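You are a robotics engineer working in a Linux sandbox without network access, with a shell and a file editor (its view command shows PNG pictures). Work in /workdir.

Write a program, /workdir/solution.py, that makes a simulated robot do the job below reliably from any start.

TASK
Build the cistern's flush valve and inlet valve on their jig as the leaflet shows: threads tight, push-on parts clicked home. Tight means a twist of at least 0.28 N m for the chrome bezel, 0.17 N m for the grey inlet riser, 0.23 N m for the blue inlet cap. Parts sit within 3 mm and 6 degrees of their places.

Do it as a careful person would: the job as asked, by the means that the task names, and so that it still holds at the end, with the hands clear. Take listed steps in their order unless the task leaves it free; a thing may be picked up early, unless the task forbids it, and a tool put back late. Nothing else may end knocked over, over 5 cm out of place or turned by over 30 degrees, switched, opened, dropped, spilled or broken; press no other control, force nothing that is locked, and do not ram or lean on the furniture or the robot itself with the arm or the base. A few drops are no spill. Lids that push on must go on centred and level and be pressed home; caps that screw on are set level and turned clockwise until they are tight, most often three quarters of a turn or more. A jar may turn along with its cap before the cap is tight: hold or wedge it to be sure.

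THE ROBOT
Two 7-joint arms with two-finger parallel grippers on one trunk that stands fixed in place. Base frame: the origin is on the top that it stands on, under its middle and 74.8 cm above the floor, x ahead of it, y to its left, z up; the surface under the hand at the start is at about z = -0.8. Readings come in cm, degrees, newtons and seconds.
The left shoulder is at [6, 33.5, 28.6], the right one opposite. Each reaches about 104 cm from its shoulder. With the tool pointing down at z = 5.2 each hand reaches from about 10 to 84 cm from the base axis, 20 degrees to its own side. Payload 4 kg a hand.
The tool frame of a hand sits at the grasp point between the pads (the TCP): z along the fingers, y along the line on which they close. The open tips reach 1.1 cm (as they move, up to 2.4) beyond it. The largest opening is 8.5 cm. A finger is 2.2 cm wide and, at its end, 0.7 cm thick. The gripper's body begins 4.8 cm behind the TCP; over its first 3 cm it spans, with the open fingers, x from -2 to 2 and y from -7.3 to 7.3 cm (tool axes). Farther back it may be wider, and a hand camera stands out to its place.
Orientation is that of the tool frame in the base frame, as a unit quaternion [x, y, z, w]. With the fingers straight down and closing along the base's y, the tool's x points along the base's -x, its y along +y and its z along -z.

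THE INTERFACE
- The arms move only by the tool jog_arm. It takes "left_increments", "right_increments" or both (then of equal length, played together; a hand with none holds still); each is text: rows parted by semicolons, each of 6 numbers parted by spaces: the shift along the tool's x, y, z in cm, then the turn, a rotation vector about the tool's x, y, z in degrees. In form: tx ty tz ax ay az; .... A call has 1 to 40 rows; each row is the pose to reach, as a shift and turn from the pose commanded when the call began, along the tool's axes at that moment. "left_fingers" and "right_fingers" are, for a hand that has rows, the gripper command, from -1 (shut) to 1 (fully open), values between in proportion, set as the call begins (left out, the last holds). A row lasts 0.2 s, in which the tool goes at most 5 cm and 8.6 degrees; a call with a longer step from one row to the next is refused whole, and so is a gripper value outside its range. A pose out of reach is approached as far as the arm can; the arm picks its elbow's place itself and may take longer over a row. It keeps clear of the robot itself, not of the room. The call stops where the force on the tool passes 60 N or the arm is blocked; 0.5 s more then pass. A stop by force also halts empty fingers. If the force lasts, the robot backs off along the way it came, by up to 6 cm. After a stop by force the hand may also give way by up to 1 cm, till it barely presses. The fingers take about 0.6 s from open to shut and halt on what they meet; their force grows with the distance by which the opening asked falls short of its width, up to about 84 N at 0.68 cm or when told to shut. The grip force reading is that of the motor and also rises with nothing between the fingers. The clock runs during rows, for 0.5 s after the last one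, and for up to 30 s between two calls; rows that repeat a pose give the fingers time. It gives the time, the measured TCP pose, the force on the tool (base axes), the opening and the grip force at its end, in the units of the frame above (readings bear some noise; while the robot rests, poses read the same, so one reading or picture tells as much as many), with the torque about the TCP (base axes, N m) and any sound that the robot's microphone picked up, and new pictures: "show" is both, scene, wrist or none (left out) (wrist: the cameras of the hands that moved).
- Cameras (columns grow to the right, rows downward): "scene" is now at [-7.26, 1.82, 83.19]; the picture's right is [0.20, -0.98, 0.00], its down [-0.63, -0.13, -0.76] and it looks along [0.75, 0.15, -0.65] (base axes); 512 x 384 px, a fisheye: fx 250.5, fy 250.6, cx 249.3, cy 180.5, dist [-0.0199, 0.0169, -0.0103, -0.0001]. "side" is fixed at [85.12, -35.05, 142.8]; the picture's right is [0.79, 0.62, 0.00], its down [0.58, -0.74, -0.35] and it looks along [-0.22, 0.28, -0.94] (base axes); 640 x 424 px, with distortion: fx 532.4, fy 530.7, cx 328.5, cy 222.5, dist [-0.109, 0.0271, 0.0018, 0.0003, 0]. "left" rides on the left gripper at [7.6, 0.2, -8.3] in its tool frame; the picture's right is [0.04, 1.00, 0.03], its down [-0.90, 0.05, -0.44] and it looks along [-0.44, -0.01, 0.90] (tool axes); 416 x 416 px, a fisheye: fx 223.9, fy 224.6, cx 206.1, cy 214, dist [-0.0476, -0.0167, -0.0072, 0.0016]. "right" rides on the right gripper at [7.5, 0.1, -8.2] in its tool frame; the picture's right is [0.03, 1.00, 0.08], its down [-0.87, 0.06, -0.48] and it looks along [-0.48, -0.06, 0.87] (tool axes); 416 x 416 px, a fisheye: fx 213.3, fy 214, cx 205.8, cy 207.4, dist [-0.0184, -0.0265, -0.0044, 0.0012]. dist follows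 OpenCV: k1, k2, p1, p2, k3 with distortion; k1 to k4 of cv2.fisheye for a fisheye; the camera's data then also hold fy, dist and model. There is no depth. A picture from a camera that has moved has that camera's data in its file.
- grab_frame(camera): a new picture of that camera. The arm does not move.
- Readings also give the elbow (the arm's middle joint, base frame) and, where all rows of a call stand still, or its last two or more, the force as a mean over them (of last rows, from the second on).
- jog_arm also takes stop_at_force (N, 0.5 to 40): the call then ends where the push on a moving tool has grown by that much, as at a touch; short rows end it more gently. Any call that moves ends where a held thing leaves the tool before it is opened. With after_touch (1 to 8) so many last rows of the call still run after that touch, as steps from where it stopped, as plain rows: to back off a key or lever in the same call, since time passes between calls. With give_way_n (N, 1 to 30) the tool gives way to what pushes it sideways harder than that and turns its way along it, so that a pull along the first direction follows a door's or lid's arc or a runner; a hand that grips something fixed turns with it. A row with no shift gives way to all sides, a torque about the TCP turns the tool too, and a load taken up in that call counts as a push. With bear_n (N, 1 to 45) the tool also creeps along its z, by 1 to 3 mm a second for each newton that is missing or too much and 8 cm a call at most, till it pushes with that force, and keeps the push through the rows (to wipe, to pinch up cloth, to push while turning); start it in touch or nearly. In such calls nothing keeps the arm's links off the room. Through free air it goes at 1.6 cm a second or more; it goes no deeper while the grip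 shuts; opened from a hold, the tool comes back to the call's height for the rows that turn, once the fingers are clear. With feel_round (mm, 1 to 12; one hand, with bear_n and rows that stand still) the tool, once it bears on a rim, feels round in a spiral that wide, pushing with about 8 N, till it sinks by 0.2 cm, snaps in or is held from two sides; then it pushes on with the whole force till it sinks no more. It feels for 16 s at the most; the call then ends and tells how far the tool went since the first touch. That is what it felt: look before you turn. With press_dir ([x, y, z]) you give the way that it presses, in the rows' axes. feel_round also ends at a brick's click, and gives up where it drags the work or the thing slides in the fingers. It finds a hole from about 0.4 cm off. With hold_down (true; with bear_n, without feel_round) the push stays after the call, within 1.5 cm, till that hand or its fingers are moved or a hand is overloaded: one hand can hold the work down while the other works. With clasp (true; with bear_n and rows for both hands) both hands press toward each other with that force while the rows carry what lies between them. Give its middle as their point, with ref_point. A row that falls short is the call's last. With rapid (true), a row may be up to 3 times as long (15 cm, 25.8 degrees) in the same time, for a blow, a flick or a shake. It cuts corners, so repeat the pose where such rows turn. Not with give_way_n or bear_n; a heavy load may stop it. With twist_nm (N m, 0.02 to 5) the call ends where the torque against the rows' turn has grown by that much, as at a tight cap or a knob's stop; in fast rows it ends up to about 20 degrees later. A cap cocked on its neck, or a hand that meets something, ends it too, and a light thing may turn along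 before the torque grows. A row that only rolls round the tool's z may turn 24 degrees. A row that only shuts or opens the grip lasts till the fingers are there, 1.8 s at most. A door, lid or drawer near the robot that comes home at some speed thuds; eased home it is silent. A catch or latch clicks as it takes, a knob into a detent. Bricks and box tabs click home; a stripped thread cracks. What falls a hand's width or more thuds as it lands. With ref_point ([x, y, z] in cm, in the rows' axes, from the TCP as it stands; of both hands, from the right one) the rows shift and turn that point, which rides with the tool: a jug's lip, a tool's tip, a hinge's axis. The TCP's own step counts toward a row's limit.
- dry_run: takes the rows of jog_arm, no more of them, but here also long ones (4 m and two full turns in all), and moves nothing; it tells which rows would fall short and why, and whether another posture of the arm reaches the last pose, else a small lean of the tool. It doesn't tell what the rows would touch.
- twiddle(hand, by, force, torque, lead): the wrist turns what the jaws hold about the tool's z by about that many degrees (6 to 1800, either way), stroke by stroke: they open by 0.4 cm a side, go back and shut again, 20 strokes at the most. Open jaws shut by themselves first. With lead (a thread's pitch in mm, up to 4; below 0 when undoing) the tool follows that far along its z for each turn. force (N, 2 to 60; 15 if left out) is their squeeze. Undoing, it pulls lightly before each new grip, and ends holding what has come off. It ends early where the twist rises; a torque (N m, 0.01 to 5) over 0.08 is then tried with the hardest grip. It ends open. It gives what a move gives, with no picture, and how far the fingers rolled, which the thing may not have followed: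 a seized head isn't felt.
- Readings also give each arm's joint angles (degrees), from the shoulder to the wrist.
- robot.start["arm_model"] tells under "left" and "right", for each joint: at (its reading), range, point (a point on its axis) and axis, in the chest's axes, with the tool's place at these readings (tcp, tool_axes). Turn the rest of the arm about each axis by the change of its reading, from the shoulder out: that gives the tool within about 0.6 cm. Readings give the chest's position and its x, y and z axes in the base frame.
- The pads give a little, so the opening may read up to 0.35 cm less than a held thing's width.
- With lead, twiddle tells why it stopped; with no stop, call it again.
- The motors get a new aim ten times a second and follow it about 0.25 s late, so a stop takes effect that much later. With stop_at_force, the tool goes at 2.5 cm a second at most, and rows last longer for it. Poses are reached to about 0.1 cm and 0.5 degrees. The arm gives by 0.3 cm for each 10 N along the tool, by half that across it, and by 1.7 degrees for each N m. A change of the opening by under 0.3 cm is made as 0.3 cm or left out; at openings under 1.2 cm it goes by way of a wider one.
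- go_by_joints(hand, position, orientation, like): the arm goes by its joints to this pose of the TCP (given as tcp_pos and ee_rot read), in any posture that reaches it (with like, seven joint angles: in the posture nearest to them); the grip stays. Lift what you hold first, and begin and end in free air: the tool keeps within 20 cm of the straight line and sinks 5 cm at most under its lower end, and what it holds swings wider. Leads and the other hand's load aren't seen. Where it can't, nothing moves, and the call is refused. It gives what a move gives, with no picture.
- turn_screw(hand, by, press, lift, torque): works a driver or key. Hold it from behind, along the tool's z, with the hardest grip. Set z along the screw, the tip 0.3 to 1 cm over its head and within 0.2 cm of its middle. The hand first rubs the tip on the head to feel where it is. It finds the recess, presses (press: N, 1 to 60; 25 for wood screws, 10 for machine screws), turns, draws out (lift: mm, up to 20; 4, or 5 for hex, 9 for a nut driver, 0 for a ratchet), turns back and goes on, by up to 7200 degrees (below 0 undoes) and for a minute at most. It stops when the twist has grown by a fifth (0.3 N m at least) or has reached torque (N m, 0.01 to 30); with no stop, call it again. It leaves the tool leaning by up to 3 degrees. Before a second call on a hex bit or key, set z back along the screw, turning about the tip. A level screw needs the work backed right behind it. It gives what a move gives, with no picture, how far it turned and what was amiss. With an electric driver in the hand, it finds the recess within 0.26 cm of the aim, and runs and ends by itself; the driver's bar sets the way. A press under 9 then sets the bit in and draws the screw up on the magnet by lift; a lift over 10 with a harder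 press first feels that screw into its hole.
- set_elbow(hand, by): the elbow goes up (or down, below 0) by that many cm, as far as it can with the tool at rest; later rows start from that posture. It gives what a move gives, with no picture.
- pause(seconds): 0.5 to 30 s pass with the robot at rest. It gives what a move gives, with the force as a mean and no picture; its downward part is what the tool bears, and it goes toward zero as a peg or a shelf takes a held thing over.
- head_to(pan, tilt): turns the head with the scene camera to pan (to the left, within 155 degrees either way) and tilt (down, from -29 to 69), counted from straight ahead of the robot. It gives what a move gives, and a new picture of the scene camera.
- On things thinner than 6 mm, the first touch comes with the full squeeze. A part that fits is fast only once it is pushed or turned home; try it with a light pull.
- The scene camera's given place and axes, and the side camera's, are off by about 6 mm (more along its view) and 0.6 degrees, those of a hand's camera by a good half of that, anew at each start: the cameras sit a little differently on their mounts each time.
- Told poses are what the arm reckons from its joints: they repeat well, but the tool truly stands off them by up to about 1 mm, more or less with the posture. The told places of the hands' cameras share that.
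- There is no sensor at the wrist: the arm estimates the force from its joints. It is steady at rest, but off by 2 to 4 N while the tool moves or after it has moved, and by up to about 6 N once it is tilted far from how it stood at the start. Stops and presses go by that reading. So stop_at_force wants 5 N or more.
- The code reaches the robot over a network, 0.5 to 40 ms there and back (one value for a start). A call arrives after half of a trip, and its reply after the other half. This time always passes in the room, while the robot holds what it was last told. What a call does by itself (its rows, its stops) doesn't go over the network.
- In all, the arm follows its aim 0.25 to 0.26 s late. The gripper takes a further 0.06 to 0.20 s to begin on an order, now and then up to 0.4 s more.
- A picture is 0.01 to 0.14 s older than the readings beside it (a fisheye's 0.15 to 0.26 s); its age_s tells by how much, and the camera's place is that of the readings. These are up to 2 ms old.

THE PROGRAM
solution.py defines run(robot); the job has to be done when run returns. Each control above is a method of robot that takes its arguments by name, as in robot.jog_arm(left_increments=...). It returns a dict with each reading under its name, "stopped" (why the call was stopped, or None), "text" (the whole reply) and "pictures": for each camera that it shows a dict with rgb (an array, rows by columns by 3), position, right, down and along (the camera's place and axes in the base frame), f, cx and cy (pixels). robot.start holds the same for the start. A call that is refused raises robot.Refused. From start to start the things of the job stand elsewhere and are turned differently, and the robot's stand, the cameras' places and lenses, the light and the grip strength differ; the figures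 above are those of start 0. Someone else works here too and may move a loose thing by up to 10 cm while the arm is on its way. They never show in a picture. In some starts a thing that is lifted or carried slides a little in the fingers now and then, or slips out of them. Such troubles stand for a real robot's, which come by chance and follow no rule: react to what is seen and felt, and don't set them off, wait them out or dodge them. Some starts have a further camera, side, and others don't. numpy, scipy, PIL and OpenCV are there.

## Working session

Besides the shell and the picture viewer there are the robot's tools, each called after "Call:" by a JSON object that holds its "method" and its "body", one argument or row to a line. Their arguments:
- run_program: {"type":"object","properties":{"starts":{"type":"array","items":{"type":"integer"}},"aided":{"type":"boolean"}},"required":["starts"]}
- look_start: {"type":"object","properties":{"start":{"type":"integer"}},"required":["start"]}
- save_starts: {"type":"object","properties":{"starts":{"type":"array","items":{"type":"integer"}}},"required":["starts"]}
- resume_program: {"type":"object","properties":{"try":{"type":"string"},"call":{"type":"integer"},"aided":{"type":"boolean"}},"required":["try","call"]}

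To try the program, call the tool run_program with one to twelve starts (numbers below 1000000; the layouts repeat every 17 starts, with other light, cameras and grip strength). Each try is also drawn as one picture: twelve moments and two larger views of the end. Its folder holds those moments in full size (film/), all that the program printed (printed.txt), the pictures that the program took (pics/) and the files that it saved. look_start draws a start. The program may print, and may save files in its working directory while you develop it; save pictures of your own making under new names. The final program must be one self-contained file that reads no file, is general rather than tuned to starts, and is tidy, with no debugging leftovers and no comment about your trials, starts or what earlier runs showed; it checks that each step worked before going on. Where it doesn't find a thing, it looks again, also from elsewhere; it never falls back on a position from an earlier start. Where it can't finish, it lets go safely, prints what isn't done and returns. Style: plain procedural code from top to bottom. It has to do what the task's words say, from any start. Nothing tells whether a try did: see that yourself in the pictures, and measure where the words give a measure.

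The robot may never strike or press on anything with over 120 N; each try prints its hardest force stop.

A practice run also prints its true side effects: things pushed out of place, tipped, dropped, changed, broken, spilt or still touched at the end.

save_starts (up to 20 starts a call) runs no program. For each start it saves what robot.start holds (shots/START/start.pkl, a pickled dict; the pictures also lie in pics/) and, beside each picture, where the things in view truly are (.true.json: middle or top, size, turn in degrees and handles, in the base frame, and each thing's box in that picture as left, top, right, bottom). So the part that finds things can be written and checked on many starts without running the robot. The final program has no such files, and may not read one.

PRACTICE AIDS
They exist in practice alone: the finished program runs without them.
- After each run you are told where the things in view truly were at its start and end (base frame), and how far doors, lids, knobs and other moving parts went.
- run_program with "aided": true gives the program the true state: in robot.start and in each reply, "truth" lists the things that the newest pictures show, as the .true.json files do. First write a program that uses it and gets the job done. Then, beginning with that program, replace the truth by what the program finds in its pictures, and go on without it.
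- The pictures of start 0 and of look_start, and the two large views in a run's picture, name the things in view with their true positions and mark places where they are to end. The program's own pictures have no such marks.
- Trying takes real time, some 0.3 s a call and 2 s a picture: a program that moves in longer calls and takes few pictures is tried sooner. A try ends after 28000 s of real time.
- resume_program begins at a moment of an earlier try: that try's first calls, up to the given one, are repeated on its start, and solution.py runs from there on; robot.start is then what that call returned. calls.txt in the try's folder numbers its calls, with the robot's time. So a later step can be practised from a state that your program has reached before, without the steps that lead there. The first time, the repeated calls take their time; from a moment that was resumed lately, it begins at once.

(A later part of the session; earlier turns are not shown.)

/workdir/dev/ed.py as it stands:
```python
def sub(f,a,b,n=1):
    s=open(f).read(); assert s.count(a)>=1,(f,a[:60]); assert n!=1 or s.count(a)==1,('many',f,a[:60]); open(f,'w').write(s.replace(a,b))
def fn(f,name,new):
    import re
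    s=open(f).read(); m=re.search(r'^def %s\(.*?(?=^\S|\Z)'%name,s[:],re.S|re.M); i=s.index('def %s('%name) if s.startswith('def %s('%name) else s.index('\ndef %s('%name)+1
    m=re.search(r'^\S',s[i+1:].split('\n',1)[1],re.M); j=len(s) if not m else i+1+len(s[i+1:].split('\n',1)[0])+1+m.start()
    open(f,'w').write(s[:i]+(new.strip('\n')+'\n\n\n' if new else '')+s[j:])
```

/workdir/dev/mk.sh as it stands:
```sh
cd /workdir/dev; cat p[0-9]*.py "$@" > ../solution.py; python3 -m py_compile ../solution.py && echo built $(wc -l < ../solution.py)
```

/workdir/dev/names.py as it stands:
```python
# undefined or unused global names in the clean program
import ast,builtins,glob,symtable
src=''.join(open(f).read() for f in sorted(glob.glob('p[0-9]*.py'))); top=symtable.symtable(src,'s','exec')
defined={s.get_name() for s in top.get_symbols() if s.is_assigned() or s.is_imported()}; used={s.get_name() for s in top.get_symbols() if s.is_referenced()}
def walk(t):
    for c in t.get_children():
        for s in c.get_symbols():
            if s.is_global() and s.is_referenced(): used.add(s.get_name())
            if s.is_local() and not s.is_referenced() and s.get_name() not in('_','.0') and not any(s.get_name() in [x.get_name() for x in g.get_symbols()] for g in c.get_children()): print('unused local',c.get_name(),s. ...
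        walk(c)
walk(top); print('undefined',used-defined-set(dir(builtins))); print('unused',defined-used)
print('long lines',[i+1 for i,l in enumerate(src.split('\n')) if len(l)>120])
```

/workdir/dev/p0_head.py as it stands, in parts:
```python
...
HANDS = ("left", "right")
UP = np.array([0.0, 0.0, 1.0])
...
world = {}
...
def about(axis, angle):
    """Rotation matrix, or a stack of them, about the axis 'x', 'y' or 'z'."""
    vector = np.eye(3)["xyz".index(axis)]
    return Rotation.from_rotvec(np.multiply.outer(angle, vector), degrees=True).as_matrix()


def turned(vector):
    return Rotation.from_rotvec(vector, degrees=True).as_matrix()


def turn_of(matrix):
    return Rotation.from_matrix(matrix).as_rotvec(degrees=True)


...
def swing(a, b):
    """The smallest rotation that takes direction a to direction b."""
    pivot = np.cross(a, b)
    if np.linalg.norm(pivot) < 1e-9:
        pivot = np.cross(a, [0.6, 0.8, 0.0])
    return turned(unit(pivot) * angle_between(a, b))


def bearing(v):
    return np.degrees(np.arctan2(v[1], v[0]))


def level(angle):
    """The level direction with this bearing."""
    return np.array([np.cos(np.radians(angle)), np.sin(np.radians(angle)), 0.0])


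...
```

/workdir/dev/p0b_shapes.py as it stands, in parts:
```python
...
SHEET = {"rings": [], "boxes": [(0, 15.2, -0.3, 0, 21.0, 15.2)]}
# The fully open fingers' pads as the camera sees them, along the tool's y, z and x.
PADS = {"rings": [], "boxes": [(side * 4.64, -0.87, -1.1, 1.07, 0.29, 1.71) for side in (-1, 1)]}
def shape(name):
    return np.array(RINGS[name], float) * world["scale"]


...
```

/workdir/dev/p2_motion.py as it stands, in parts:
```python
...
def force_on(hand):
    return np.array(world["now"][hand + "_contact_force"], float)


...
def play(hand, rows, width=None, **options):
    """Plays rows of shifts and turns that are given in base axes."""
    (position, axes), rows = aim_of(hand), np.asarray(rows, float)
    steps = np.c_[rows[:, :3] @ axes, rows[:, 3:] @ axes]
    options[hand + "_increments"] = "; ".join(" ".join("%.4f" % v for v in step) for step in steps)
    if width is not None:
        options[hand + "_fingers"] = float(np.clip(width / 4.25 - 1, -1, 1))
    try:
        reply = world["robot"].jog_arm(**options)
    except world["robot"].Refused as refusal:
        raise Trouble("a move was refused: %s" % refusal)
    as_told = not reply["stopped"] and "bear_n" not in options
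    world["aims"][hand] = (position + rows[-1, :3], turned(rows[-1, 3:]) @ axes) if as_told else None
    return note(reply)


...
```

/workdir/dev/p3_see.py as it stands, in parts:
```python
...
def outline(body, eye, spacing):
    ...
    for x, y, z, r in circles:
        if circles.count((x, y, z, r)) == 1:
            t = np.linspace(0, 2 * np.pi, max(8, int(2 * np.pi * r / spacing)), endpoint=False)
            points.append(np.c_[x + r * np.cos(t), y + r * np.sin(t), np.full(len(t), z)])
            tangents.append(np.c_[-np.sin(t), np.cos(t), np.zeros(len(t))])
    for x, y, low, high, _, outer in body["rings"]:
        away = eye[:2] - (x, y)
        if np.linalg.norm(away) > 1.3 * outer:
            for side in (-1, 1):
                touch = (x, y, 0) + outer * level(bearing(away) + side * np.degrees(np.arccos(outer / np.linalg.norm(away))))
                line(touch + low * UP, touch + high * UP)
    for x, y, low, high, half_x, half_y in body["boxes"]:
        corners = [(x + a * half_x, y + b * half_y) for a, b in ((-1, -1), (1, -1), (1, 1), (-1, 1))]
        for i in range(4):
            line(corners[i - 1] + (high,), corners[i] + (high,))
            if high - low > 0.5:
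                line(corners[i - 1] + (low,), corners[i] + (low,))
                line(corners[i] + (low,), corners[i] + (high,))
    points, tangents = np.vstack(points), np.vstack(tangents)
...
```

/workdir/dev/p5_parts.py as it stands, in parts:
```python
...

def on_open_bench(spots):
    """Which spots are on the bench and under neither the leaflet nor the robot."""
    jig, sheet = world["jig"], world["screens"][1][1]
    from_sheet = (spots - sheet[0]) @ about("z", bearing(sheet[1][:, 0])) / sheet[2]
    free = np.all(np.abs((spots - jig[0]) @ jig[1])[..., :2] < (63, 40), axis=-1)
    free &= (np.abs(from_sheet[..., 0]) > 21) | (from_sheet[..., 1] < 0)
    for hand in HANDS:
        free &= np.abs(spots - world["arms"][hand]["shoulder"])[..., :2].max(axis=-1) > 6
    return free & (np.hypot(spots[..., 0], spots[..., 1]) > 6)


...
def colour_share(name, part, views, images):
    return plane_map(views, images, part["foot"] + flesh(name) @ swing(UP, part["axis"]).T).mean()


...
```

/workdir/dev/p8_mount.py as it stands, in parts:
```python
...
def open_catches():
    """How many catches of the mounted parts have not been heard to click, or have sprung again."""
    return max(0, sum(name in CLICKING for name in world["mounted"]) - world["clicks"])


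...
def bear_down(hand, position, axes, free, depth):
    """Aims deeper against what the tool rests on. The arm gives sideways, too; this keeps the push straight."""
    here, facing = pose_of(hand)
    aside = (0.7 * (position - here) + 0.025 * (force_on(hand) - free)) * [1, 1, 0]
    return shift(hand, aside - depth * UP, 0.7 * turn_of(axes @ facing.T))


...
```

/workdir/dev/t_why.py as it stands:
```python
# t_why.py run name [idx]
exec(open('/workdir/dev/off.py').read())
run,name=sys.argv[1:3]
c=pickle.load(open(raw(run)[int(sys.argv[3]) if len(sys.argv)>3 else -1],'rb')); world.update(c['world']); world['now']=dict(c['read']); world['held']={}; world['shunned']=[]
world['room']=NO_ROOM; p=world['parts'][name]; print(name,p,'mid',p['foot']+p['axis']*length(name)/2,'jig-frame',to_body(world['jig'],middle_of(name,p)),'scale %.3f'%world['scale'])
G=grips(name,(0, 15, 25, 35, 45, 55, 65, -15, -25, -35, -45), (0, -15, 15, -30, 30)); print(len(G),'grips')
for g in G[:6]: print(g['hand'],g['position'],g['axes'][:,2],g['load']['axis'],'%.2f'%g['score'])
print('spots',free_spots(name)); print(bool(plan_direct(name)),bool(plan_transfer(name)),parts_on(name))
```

```bash
cd /workdir/dev && grep -v "go_joints\|creep" ../runs/039_start187/log.txt | cut -c1-140 | head -70
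```

```text
   set_fingers<pick<put_aside t959 l [61.56 18.27 14.13]  F [-0.5  0.6  2.4] Tz-0.11 w 3.72 0.1 e[ 2  0 -4]  
   wait<look<pick<put_aside<b t970 l [60.75 13.69  9.44]  F [-1.8  1.4  1.3] Tz0.00 w 3.72 0.0 e[ 2 -1  1]  
 sight button [-0.04 -0.01 -0.  ] [ 0.  0. -1.] score 0.66
  TRUTH button [60.3, 13.0, 1.6] tilt 180 yaw 159.0 [-0.8, 4.0] h0.04 err [-0.05 -0.07 -0.04]
   glide<pick<put_aside t971 l [60.7  13.73  7.39]  F [-2.6  1.6  1.5] Tz0.01 w 3.72 0.1 e[ 1  4 -4]  
   glide<lower<pick t973 l [60.71 13.69  1.95]  F [-1.1  1.7  0.6] Tz-0.04 w 3.72 0.1 e[2 0 2]  
   set_fingers<pick<put_aside t975 l [60.7  13.71  1.9 ]  F [-1.3  1.7  0.2] Tz-0.09 w 1.93 61.4 e[ 1  2 -3]  
   wait<look<pick<put_aside<b t976 l [60.7  13.71  1.9 ]  F [-1.4  1.6  0.2] Tz-0.08 w 1.93 61.4 e[ 1  2 -3]  
 load button [-2.03  0.02 -1.2 ] moved [-0.09  0.02 -0.  ] [-0.  0.  0.] score 0.54
  TRUTH button [60.3, 12.9, 1.6] tilt 180 yaw 159.0 [-0.8, 4.0] h0.04 err [-0.07 -0.03  0.01]
   pick<put_aside<build_in t978 l [60.69 13.69  9.46]  F [-1.2  1.8 -0.7] Tz-0.24 w 1.93 61.8 e[0 0 3]  
PRINT At the button: the button slipped out of the fingers.
   set_fingers<release<let_go t980 l [61.17 13.56 17.94]  F [-3.9  2.   0.5] Tz0.04 w 2.77 0.0 e[ -7   4 -20]  
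   release<let_go<free_hand t981 l [61.17 13.55 18.43]  F [-3.8  1.6 -0.6] Tz-0.09 w 2.77 0.1 e[ -7   3 -21]  
   set_fingers<look_around<fi t983 l [61.17 13.55 18.4 ]  F [-3.7  1.6 -0.6] Tz-0.10 w 8.51 0.1 e[ -7   3 -24]  
   set_fingers<look_around<fi t984 r [ 42.43 -23.15  66.15]  F [2.6 1.6 2.3] Tz-0.06 w 8.51 0.1 e[ 2 -1  6]  
   wait<look<close_ups<look_a t999 l [64.32 16.82 14.19]  F [-1.7 -1.1  0.6] Tz-0.12 w 8.51 0.1 e[ 0 -2  2]  
   wait<look<close_ups<look_a t1013 l [48.94 17.04 17.16]  F [-1.5 -1.3  2.5] Tz-0.01 w 8.51 0.0 e[-1 -2  1]  
 at_home button NO
  TRUTH button [60.3, 11.1, 0.2] tilt 93 yaw 176.0 [-1.1, 1.5] h-1.40 
   set_fingers<pick<put_aside t1019 l [48.94 17.04 17.15]  F [-1.5 -1.4  2.5] Tz-0.01 w 3.75 0.0 e[-1 -2  0]  
   wait<look<pick<put_aside<b t1027 l [60.58 13.08  6.83]  F [-2.1  0.   0. ] Tz-0.16 w 3.75 0.2 e[ 5 -3  1]  
 sight button [-0.06  0.    0.  ] [0.09 1.   0.  ] score 0.61
  TRUTH button [60.3, 11.1, 0.2] tilt 93 yaw 176.0 [-1.1, 1.5] h-1.40 err [ 0.03  0.03 -0.11]
   glide<pick<put_aside t1028 l [60.48 13.11  4.79]  F [-1.8  0.3  0.9] Tz-0.02 w 3.75 0.1 e[-3  0 -4]  
   glide<lower<pick t1030 l [60.51 13.07  1.91]  F [-2.8  0.5  1.2] Tz0.15 w 3.75 0.1 e[ 0 -4 -3]  
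   set_fingers<pick<put_aside t1031 l [60.51 13.12  1.96]  F [-2.5  0.2 -0.2] Tz-0.05 w 1.93 57.3 e[0 1 2]  
   wait<look<pick<put_aside<b t1032 l [60.51 13.12  1.96]  F [-2.5  0.1 -0.1] Tz-0.06 w 1.93 57.1 e[0 1 2]  
 load button [ 2.48 -0.03  4.07] moved [-0.07 -0.03 -0.  ] [-0.    0.03  0.  ] score 0.52
  TRUTH button [60.4, 11.2, 0.3] tilt 93 yaw 176.0 [-1.0, 1.6] h-1.30 err [-0.04 -0.01 -0.25]
   pick<put_aside<build_in t1034 l [60.46 13.09  6.86]  F [-3.1  0.6 -0.1] Tz-0.12 w 1.93 56.8 e[-5 -2  3]  
   glide<set_down<put_aside t1050 l [26.52 -8.19  5.52]  F [-2.7  2.1  0.9] Tz0.03 w 1.93 57.3 e[ 0 -3  2]  
   wait<look<set_down<put_asi t1050 l [26.51 -8.19  5.51]  F [-2.6  2.2  0.6] Tz-0.02 w 1.93 57.2 e[-1 -3  1]  
 load button [2.16 0.01 4.21] moved [-0.32  0.04  0.15] [ 0.11 -0.05 -0.15] score 0.45
  TRUTH button [26.1, -9.9, 3.6] tilt 3 yaw -29.0 [1.1, 6.1] h2.10 err [-0.16 -0.42  0.15]
   glide<set_down<put_aside t1051 l [26.61 -7.84  4.22]  F [-2.6  2.   1.8] Tz0.00 w 1.93 56.8 e[ 5  3 -1]  
   glide<lower<set_down t1053 l [26.56 -7.9   3.51]  F [-2.3  1.3  2.7] Tz0.09 w 1.93 57.2 e[0 0 0] STOP 
   set_fingers<release<set_do t1054 l [26.56 -7.9   3.5 ]  F [-2.4  1.3  2.3] Tz0.10 w 3.75 0.2 e[ 0  0 -1]  
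   release<set_down<put_aside t1055 l [26.55 -7.84 10.54]  F [-3.1  1.1  0.7] Tz-0.07 w 3.75 0.1 e[-1  6  3]  
   set_fingers<pick<build_in< t1057 l [26.51 -7.84 10.47]  F [-3.   1.3  0.5] Tz-0.08 w 3.75 0.0 e[-5  6 -4]  
   wait<look<pick<build_in<pe t1065 l [ 26.01 -10.    12.39]  F [-2.1 -0.5  0.9] Tz-0.22 w 3.75 0.1 e[1 0 2]  
 sight button [-0.03  0.06  0.  ] [0. 0. 1.] score 0.01
PRINT At the button: the button is not where it was.
   back_off<draw_back<recover t1066 l [ 26.01 -10.    12.39]  F [-2.1 -0.6  0.9] Tz-0.22 w 3.75 0.1 e[1 0 0]  
   glide<look_around<find_aga t1067 l [25.94 -9.97 17.13]  F [-0.1  0.2 -1. ] Tz-0.19 w 3.75 0.0 e[-5  1  0]  
   set_fingers<look_around<fi t1068 l [ 25.97 -10.01  17.14]  F [-0.5  0.1 -1. ] Tz-0.15 w 8.48 0.0 e[-2 -3  1]  
   set_fingers<look_around<fi t1069 r [ 42.43 -23.15  66.15]  F [2.8 1.6 2.6] Tz-0.03 w 8.51 0.1 e[ 2 -1  6]  
   wait<look<close_ups<look_a t1077 l [30.65 -7.09 14.13]  F [-2.2  0.9 -0.4] Tz-0.14 w 8.48 0.0 e[ 1  2 -4]  
   wait<look<close_ups<look_a t1090 l [21.73 -6.62 14.17]  F [-1.3 -0.1  1.4] Tz0.12 w 8.48 0.1 e[4 1 0]  
   wait<look<close_ups<look_a t1097 l [ 24.3  -15.21  14.19]  F [-0.1 -1.3 -0.8] Tz0.00 w 8.48 0.0 e[ 0 -1  2]  
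 at_home button NO
   set_fingers<pick<build_in< t1100 l [ 24.3  -15.2   14.18]  F [ 0.  -1.4 -0.8] Tz0.01 w 3.72 0.0 e[0 0 1]  
   wait<look<pick<build_in<pe t1111 l [ 24.97 -14.44  12.36]  F [ 0.4 -0.9  0.1] Tz-0.13 w 3.72 0.2 e[ 2 -1 -1]  
 sight button [-0.17 -0.97 -0.  ] [0. 0. 1.] score 0.36
   glide<pick<build_in t1112 l [ 24.8  -15.4   10.32]  F [0.1 0.5 0.4] Tz-0.04 w 3.72 0.0 e[ 2  0 -5]  
   glide<lower<pick t1115 l [ 24.78 -15.38   4.88]  F [ 0.5 -1.7  2. ] Tz-0.02 w 3.72 0.1 e[0 2 1]  
   set_fingers<pick<build_in< t1116 l [ 24.79 -15.38   4.88]  F [ 0.6 -1.7  1.9] Tz-0.03 w 0.84 0.0 e[1 2 1]  
   wait<look<pick<build_in<pe t1118 l [ 24.79 -15.38   4.88]  F [ 0.5 -1.7  2. ] Tz-0.03 w 0.84 0.0 e[1 2 1]  
 load button [-0.03 -0.    5.75] moved [-0.04 -0.   -0.  ] [ 0.01 -0.    0.  ] score 0.14
PRINT At the button: the fingers do not hold the button.
   set_fingers<release<let_go t1119 l [ 24.79 -15.38   4.88]  F [ 0.5 -1.7  2. ] Tz-0.02 w 2.77 0.1 e[1 2 1]  
   release<let_go<free_hand t1120 l [ 24.79 -15.4    5.44]  F [ 0.3 -1.3  0. ] Tz-0.25 w 2.77 0.0 e[1 0 7]  
   back_off<draw_back<recover t1121 l [ 24.8  -15.35  12.39]  F [-1.7 -0.8  0.7] Tz-0.23 w 2.77 0.0 e[2 5 2]  
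   glide<look_around<find_aga t1122 l [ 24.79 -15.49  17.16]  F [-0.1 -0.6 -0.4] Tz-0.33 w 2.77 0.1 e[-6 -8  3]  
   set_fingers<look_around<fi t1123 l [ 24.78 -15.49  17.14]  F [ 0.  -0.6 -0.1] Tz-0.33 w 8.51 0.0 e[-7 -8  1]  
   set_fingers<look_around<fi t1124 r [ 42.43 -23.15  66.15]  F [2.6 1.5 2.6] Tz-0.02 w 8.51 0.0 e[ 2 -1  6]  
   wait<look<close_ups<look_a t1132 l [ 30.1  -16.82  14.19]  F [-1.3 -0.6  0.7] Tz-0.24 w 8.51 0.1 e[ 1 -6  2]  
   wait<look<close_ups<look_a t1142 l [24.26 -9.94 14.2 ]  F [-0.8  0.6  0.6] Tz-0.19 w 8.51 0.0 e[-4 -3  3]  
   wait<look<close_ups<look_a t1152 l [ 24.8  -15.39  15.17]  F [-0.7 -0.8  1.6] Tz0.02 w 8.51 0.0 e[ 0 -3  4]  
 at_home button NO
```

```bash
cd /workdir/dev; grep "PRINT\|TRUTH\|sight\| load\|HEARD\|left the\|lower<set_down" ../runs/039_start187/log.txt | cut -c1-190 | sed 's/  */ /g'
```

```text
 sight button [-0.04 -0.01 -0. ] [ 0. 0. -1.] score 0.66
 TRUTH button [60.3, 13.0, 1.6] tilt 180 yaw 159.0 [-0.8, 4.0] h0.04 err [-0.05 -0.07 -0.04]
 load button [-2.03 0.02 -1.2 ] moved [-0.09 0.02 -0. ] [-0. 0. 0.] score 0.54
 TRUTH button [60.3, 12.9, 1.6] tilt 180 yaw 159.0 [-0.8, 4.0] h0.04 err [-0.07 -0.03 0.01]
 go_joints<route<travel<set t979 l [61.24 13.52 18.14] F [-3.3 1.4 0.7] Tz-0.25 w 0.87 0.1 e[0 0 0] the held thing left the tool; the commanded pose is now the measured one HEARD thud
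PRINT At the button: the button slipped out of the fingers.
 TRUTH button [60.3, 11.1, 0.2] tilt 93 yaw 176.0 [-1.1, 1.5] h-1.40 
 sight button [-0.06 0. 0. ] [0.09 1. 0. ] score 0.61
 TRUTH button [60.3, 11.1, 0.2] tilt 93 yaw 176.0 [-1.1, 1.5] h-1.40 err [ 0.03 0.03 -0.11]
 load button [ 2.48 -0.03 4.07] moved [-0.07 -0.03 -0. ] [-0. 0.03 0. ] score 0.52
 TRUTH button [60.4, 11.2, 0.3] tilt 93 yaw 176.0 [-1.0, 1.6] h-1.30 err [-0.04 -0.01 -0.25]
 load button [2.16 0.01 4.21] moved [-0.32 0.04 0.15] [ 0.11 -0.05 -0.15] score 0.45
 TRUTH button [26.1, -9.9, 3.6] tilt 3 yaw -29.0 [1.1, 6.1] h2.10 err [-0.16 -0.42 0.15]
 glide<lower<set_down t1053 l [26.56 -7.9 3.51] F [-2.3 1.3 2.7] Tz0.09 w 1.93 57.2 e[0 0 0] STOP 
 sight button [-0.03 0.06 0. ] [0. 0. 1.] score 0.01
PRINT At the button: the button is not where it was.
 sight button [-0.17 -0.97 -0. ] [0. 0. 1.] score 0.36
 load button [-0.03 -0. 5.75] moved [-0.04 -0. -0. ] [ 0.01 -0. 0. ] score 0.14
PRINT At the button: the fingers do not hold the button.
 sight button [ 0.02 0.02 -0.01] [ 0. 0. -1.] score 0.66
 load button [-1.96 0.06 -1.21] moved [-0.08 0.06 -0. ] [ 0.02 -0.02 -0.01] score 0.58
 TRUTH button [24.8, -14.8, 1.6] tilt 180 yaw 1.0 [-0.8, 4.0] h0.04 err [ 0.04 -0.01 0.01]
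 go_joints<route<travel<set t1187 r [38.46 4.25 6.99] F [-0.1 1. 1.6] Tz-0.15 w 0.92 0.1 e[0 0 0] the held thing left the tool; the commanded pose is now the measured one 
PRINT At the button: the button slipped out of the fingers.
 TRUTH button [33.1, -0.1, 0.1] tilt 90 yaw -86.0 [-1.0, 1.2] h-1.51 
 sight button [-0.1 0.08 -0. ] [1. 0.06 0. ] score 0.72
 TRUTH button [33.1, -0.1, 0.1] tilt 90 yaw -86.0 [-1.0, 1.2] h-1.51 err [-0.05 0. -0.03]
 load button [-3.14 0.05 3.52] moved [-0.01 0.05 -0. ] [-0. -0.01 -0.01] score 0.50
 TRUTH button [33.1, -0.2, 0.1] tilt 90 yaw -87.0 [-1.0, 1.2] h-1.51 err [-0.05 0.03 -0.02]
 load button [-3.21 0.01 3.52] moved [-0.06 -0.04 0. ] [-0.02 -0. -0.03] score 0.68
 TRUTH button [26.0, -10.0, 3.7] tilt 0 yaw -155.0 [1.3, 6.1] h2.20 err [ 0.02 0.03 -0.14]
 glide<lower<set_down t1256 l [ 24.22 -10.45 3.42] F [-0.2 -3. 0.1] Tz0.29 w 1.93 61.1 e[1 0 0] 
 sight button [-0.06 0.04 -0. ] [0. 0. 1.] score 0.71
 TRUTH button [26.0, -10.0, 1.6] tilt 0 yaw -155.0 [-0.9, 4.0] h0.04 err [-0.06 0.04 -0.04]
 load button [0.01 0.03 5.72] moved [-0.01 0.03 0. ] [0.02 0. 0. ] score 0.58
 TRUTH button [26.0, -10.0, 1.6] tilt 1 yaw -155.0 [-0.9, 4.0] h0.04 err [-0.09 0. -0.04]
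 load button [-0.02 -0.02 5.72] moved [-0.03 -0.05 0. ] [-0.01 -0. -0. ] score 0.59
 TRUTH button [53.5, 5.6, 21.8] tilt 1 yaw -140.0 [19.3, 24.2] h20.82 err [-0.05 -0.04 -0.07]
 TRUTH button [53.5, 5.5, 15.8] tilt 0 yaw -139.0 [13.4, 18.2] h14.65 err [ 0.02 -0. 0. ]
```

```bash
cd /workdir/dev && for r in ../runs/02[6-9]_start* ../runs/03[0-3]_start*; do s=$(grep -B1 "PRINT.*slipped" $r/log.txt 2>/dev/null | grep -v "^--" | awk 'NR%2==1{a=$1;t=$2} NR%2==0{printf "%s@%s(%s) ", $6, t, substr(a,length(a)-3)}'); [ -n "$s" ] && echo ${r:8} $s; done; sed -n 1,14p ../runs/039_start187/log.txt | cut -c1-150 | tail -3; grep -B6 "t1187" ../runs/039_start187/log.txt | cut -c1-150
```

```text
029_start14 button@t918(<put) button@t1008(<set)
030_start4 bezel@t576(<set)
032_start176 diaphragm@t1295(sert)
032_start182 ring@t886(<set)
032_start183 cap@t1631(<put)
032_start185 filter@t229(<set) button@t409(<set)
033_start193 bezel@t686(<put)
033_start194 filter@t1387(sist) cap@t1636(<set)
033_start201 tube@t356(<put)
  TRUTH button [60.3, 12.9, 1.6] tilt 180 yaw 159.0 [-0.8, 4.0] h0.04 err [-0.07 -0.03  0.01]
   pick<put_aside<build_in t978 l [60.69 13.69  9.46]  F [-1.2  1.8 -0.7] Tz-0.24 w 1.93 61.8 e[0 0 3]  
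   go_joints<route<travel<set t979 l [61.24 13.52 18.14]  F [-3.3  1.4  0.7] Tz-0.25 w 0.87 0.1 e[0 0 0] the held thing left the tool; the commanded p
   set_fingers<pick<put_aside t1178 r [ 25.6  -14.31   1.92]  F [-2.  -0.5  2. ] Tz0.24 w 1.93 58.7 e[-4  2 -1]  
   wait<look<pick<put_aside<b t1178 r [ 25.6  -14.31   1.92]  F [-2.  -0.6  2. ] Tz0.24 w 1.93 59.1 e[-4  2 -1]  
 load button [-1.96  0.06 -1.21] moved [-0.08  0.06 -0.  ] [ 0.02 -0.02 -0.01] score 0.58
  TRUTH button [24.8, -14.8, 1.6] tilt 180 yaw 1.0 [-0.8, 4.0] h0.04 err [ 0.04 -0.01  0.01]
   pick<put_aside<build_in t1180 r [ 25.65 -14.34   9.43]  F [-0.1 -1.8  2. ] Tz-0.16 w 1.93 58.6 e[ 1 -1  0]  
   go_joints<route<travel<set t1185 r [37.45 -5.48  6.54]  F [ 0.2 -0.7  4.2] Tz-0.07 w 1.93 58.5 e[-4  2 -1]  
   go_joints<route<travel<set t1187 r [38.46  4.25  6.99]  F [-0.1  1.   1.6] Tz-0.15 w 0.92 0.1 e[0 0 0] the held thing left the tool; the commanded 
```

```bash
cd /workdir/dev && sh mk.sh && python3 names.py; grep -n '.\{121,\}' p[0-9]*.py
```

```text
built 2045
unused local limb_balls elbow
unused local part_solids foot
unused local part_solids axis
unused local part_solids margin
unused local ways_between start
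unused local ways_between goal
unused local ways_between side
unused local sidestep tcp
unused local sidestep axes
unused local route aside
unused local mask_gripper half
unused local mask_gripper tip
unused local outline half_x
unused local outline half_y
unused local nearest_edges along
unused local measure_wood grid
unused local border inset
unused local map_room stand
unused local screens_for name
unused local best_views screens
unused local lying_places tilt
unused local right_way_round top
unused local right_way_round inner
unused local entry_height boss
unused local plan_mounting foot
unused local plan_mounting solids
unused local free_spots balls
unused local free_spots solids
unused local plan_setting_down solids
unused local plan_setting_down above
unused local parts_on solids
unused local parts_on drops
unused local stack_on boss
unused local sight_home top
unused local go_over load
unused local go_over solids
unused local go_over strokes
unused local go_over i
undefined set()
unused {'run'}
long lines [387, 620, 1043, 1135, 1359, 1466, 1516, 1778, 1796]
p2_motion.py:194:        reply = play(hand, np.c_[spots[first:first + 40] - here, turn_of(frames[first:first + 40] @ facing.T)], rapid=True)
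p3_see.py:128:                touch = (x, y, 0) + outer * level(bearing(away) + side * np.degrees(np.arccos(outer / np.linalg.norm(away))))
p5_parts.py:69:    excess = (colour - np.clip(colour, low + casts.min(axis=0), high + casts.max(axis=0))) / np.float32([0.2, 0.08, 0.1])
p5_parts.py:161:            scores = scores[best] * plane_map(views, images, feet[best, None] + flesh(name) @ swing(UP, axis).T).mean(axis=1)
p6_plan.py:137:    room = np.minimum(room, (np.array([63, 40]) - np.abs((grid - world["jig"][0]) @ world["jig"][1])[..., :2]).min(axis=2) - 5)
p7_handle.py:15:    """Goes down to this height in small steps. Returns False as soon as the tool is held up, which takes little force."""
p7_handle.py:65:        guess = fit([view], body, guess, (0.3, 0.1, 0.3, 0.5, 3, 0.5, 0), frame=axes, pivot=pads, reaches=(6, 4, 3, 2, 1.5))
p8_mount.py:149:                plans.append(dict(passed[0], score=min(map(score_of, passed)) - effort[:6].max() / 100 - effort[6] / 900))
p8_mount.py:167:        if not open_catches() or (force_on(hand) - free)[2] > 50 or bear_down(hand, position, axes, free, 0.2)["stopped"]:
```

```bash
cd /workdir/dev && export OMP_NUM_THREADS=1 OPENBLAS_NUM_THREADS=1; python3 - <<'E'
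from ed import *
sub('p2_motion.py','''        reply = play(hand, np.c_[spots[first:first + 40] - here, turn_of(frames[first:first + 40] @ facing.T)], rapid=True)
''','''        reply = play(hand, np.c_[spots - here, turn_of(frames @ facing.T)][first:first + 40], rapid=True)
''')
sub('p2_motion.py','''    as_told = not reply["stopped"] and "bear_n" not in options
    world["aims"][hand] = (position + rows[-1, :3], turned(rows[-1, 3:]) @ axes) if as_told else None
''','''    world["aims"][hand] = None if reply["stopped"] else (position + rows[-1, :3], turned(rows[-1, 3:]) @ axes)
''')
sub('p3_see.py','''            for side in (-1, 1):
                touch = (x, y, 0) + outer * level(bearing(away) + side * np.degrees(np.arccos(outer / np.linalg.norm(away))))
''','''            aside = np.degrees(np.arccos(outer / np.linalg.norm(away)))
            for way in (bearing(away) - aside, bearing(away) + aside):
                touch = (x, y, 0) + outer * level(way)
''')
sub('p5_parts.py','''    excess = (colour - np.clip(colour, low + casts.min(axis=0), high + casts.max(axis=0))) / np.float32([0.2, 0.08, 0.1])
    return unlike_wood * np.exp(-(excess ** 2).sum(axis=2))
''','''    excess = colour - np.clip(colour, low + casts.min(axis=0), high + casts.max(axis=0))
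    return unlike_wood * np.exp(-((excess / np.float32([0.2, 0.08, 0.1])) ** 2).sum(axis=2))
''')
fn('p5_parts.py','flesh','''
def flesh(name, axis):
    """Points spread through the thick sections of the part with this axis, counted from its foot."""
    rings, k = shape(name)[shape(name)[:, 3] > 0.8], np.arange(36)
    low, high, inner, outer = rings[k % len(rings)].T
    radius, along = 0.35 * inner + 0.65 * outer, low + (high - low) * (0.1 + 0.8 * (k * 0.29 % 1))
    return np.c_[radius * np.cos(2.4 * k), radius * np.sin(2.4 * k), along] @ swing(UP, axis).T
''')
sub('p5_parts.py','flesh(name) @ swing(UP, axis).T).mean(axis=1)','flesh(name, axis)).mean(axis=1)')
sub('p5_parts.py','flesh(name) @ swing(UP, part["axis"]).T','flesh(name, part["axis"])',2)
sub('p0b_shapes.py','# The fully open fingers','''# Half the length and half the depth of the bench's usable top, round the jig.
BENCH = np.array([63.0, 40.0])
# The fully open fingers''')
fn('p5_parts.py','on_open_bench','''
def within_bench(spots):
    """How far the spots lie within the bench's edges."""
    origin, axes, _ = world["jig"]
    return (BENCH - np.abs((spots - origin) @ axes)[..., :2]).min(axis=-1)


def on_open_bench(spots):
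    """Which spots are on the bench and under neither the leaflet nor the robot."""
    sheet = world["screens"][1][1]
    from_sheet = (spots - sheet[0]) @ about("z", bearing(sheet[1][:, 0])) / sheet[2]
    free = (within_bench(spots) > 0) & ((np.abs(from_sheet[..., 0]) > 21) | (from_sheet[..., 1] < 0))
    for hand in HANDS:
        free &= np.abs(spots - world["arms"][hand]["shoulder"])[..., :2].max(axis=-1) > 6
    return free & (np.hypot(spots[..., 0], spots[..., 1]) > 6)
''')
sub('p6_plan.py','''(np.array([63, 40]) - np.abs((grid - world["jig"][0]) @ world["jig"][1])[..., :2]).min(axis=2) - 5)''','within_bench(grid) - 5)')
sub('p7_handle.py','Goes down to this height in small steps. Returns False as soon as the tool is held up, which takes little force.','Goes down to this height in small steps. Returns False as soon as a light touch holds the tool up.')
sub('p7_handle.py','frame=axes, pivot=pads, reaches=(6, 4, 3, 2, 1.5))','frame=axes, pivot=pads,\n                    reaches=(6, 4, 3, 2, 1.5))')
sub('p8_mount.py','''                plans.append(dict(passed[0], score=min(map(score_of, passed)) - effort[:6].max() / 100 - effort[6] / 900))
''','''                score = min(map(score_of, passed)) - effort[:6].max() / 100 - effort[6] / 900
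                plans.append(dict(passed[0], score=score))
''')
sub('p8_mount.py','''        if not open_catches() or (force_on(hand) - free)[2] > 50 or bear_down(hand, position, axes, free, 0.2)["stopped"]:
''','''        enough = not open_catches() or (force_on(hand) - free)[2] > 50
        if enough or bear_down(hand, position, axes, free, 0.2)["stopped"]:
''')
E
sh mk.sh && python3 names.py | tail -3; python3 t_sv.py 033_start187 2>&1 | tail -5 | cut -c1-300; cat t_search.py | head -30
```

```text
built 2055
undefined set()
unused {'run'}
long lines []
187 18 sea 83 rin 87 flo 80 cap 84 but 59 cup 79 sea 70 tub 73 tow 74 ris 56 dia 74 fil 54 gas 62 bez 55
exec(open('/workdir/dev/off.py').read())
runs=sys.argv[2:] or list(R10)+[os.path.basename(d) for d in sorted(glob.glob('/workdir/runs/03[02]_*'))]
for i in runs[int(sys.argv[1])::2]:
    V,T=load10(i) if isinstance(i,int) else load_survey(i)[:2]; o=[]; t=time.time()
    for n in SEARCH_ORDER:
        f=search(n,V,world['jig'][0],55); c=np.array(T[FULL[n]]['centre']); tl=T[FULL[n]].get('tilt') or 0
        ok=f and np.linalg.norm(f['foot']+f['axis']*length(n)/2-c)<.4 and abs(angle_between(f['axis'],UP)-tl)<15
        if f: world['parts'][n]=f
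        if not ok or f['score']<.46: o.append('%s%s %d'%('' if ok else '***',n[:4],f['score']*100 if f else 0)+('' if ok or not f else str(f['foot']+f['axis']*length(n)/2-c)))
    print(i,' '.join(o),'%.0fs'%(time.time()-t),flush=True)
    pickle.dump({k: v for k, v in world.items() if k not in ('robot', 'now')},open('/workdir/dev/wp%s.pkl'%i,'wb'))
```

```bash
cd /workdir/dev && export OMP_NUM_THREADS=1 OPENBLAS_NUM_THREADS=1; python3 t_search.py 0 033_start187; python3 t_why.py 033_start187 button 60 | tail -2; sh mk.sh dbg.py; df -h /workdir | tail -1
```

```text
033_start187  42s
spots [array([ 26.  , -10.  ,   0.13]), array([31.  , 25.  ,  0.13]), array([47.  , 16.  ,  0.13])]
False True []
built 2113
/dev/vda        252G  5.7G   76G   7% /
```

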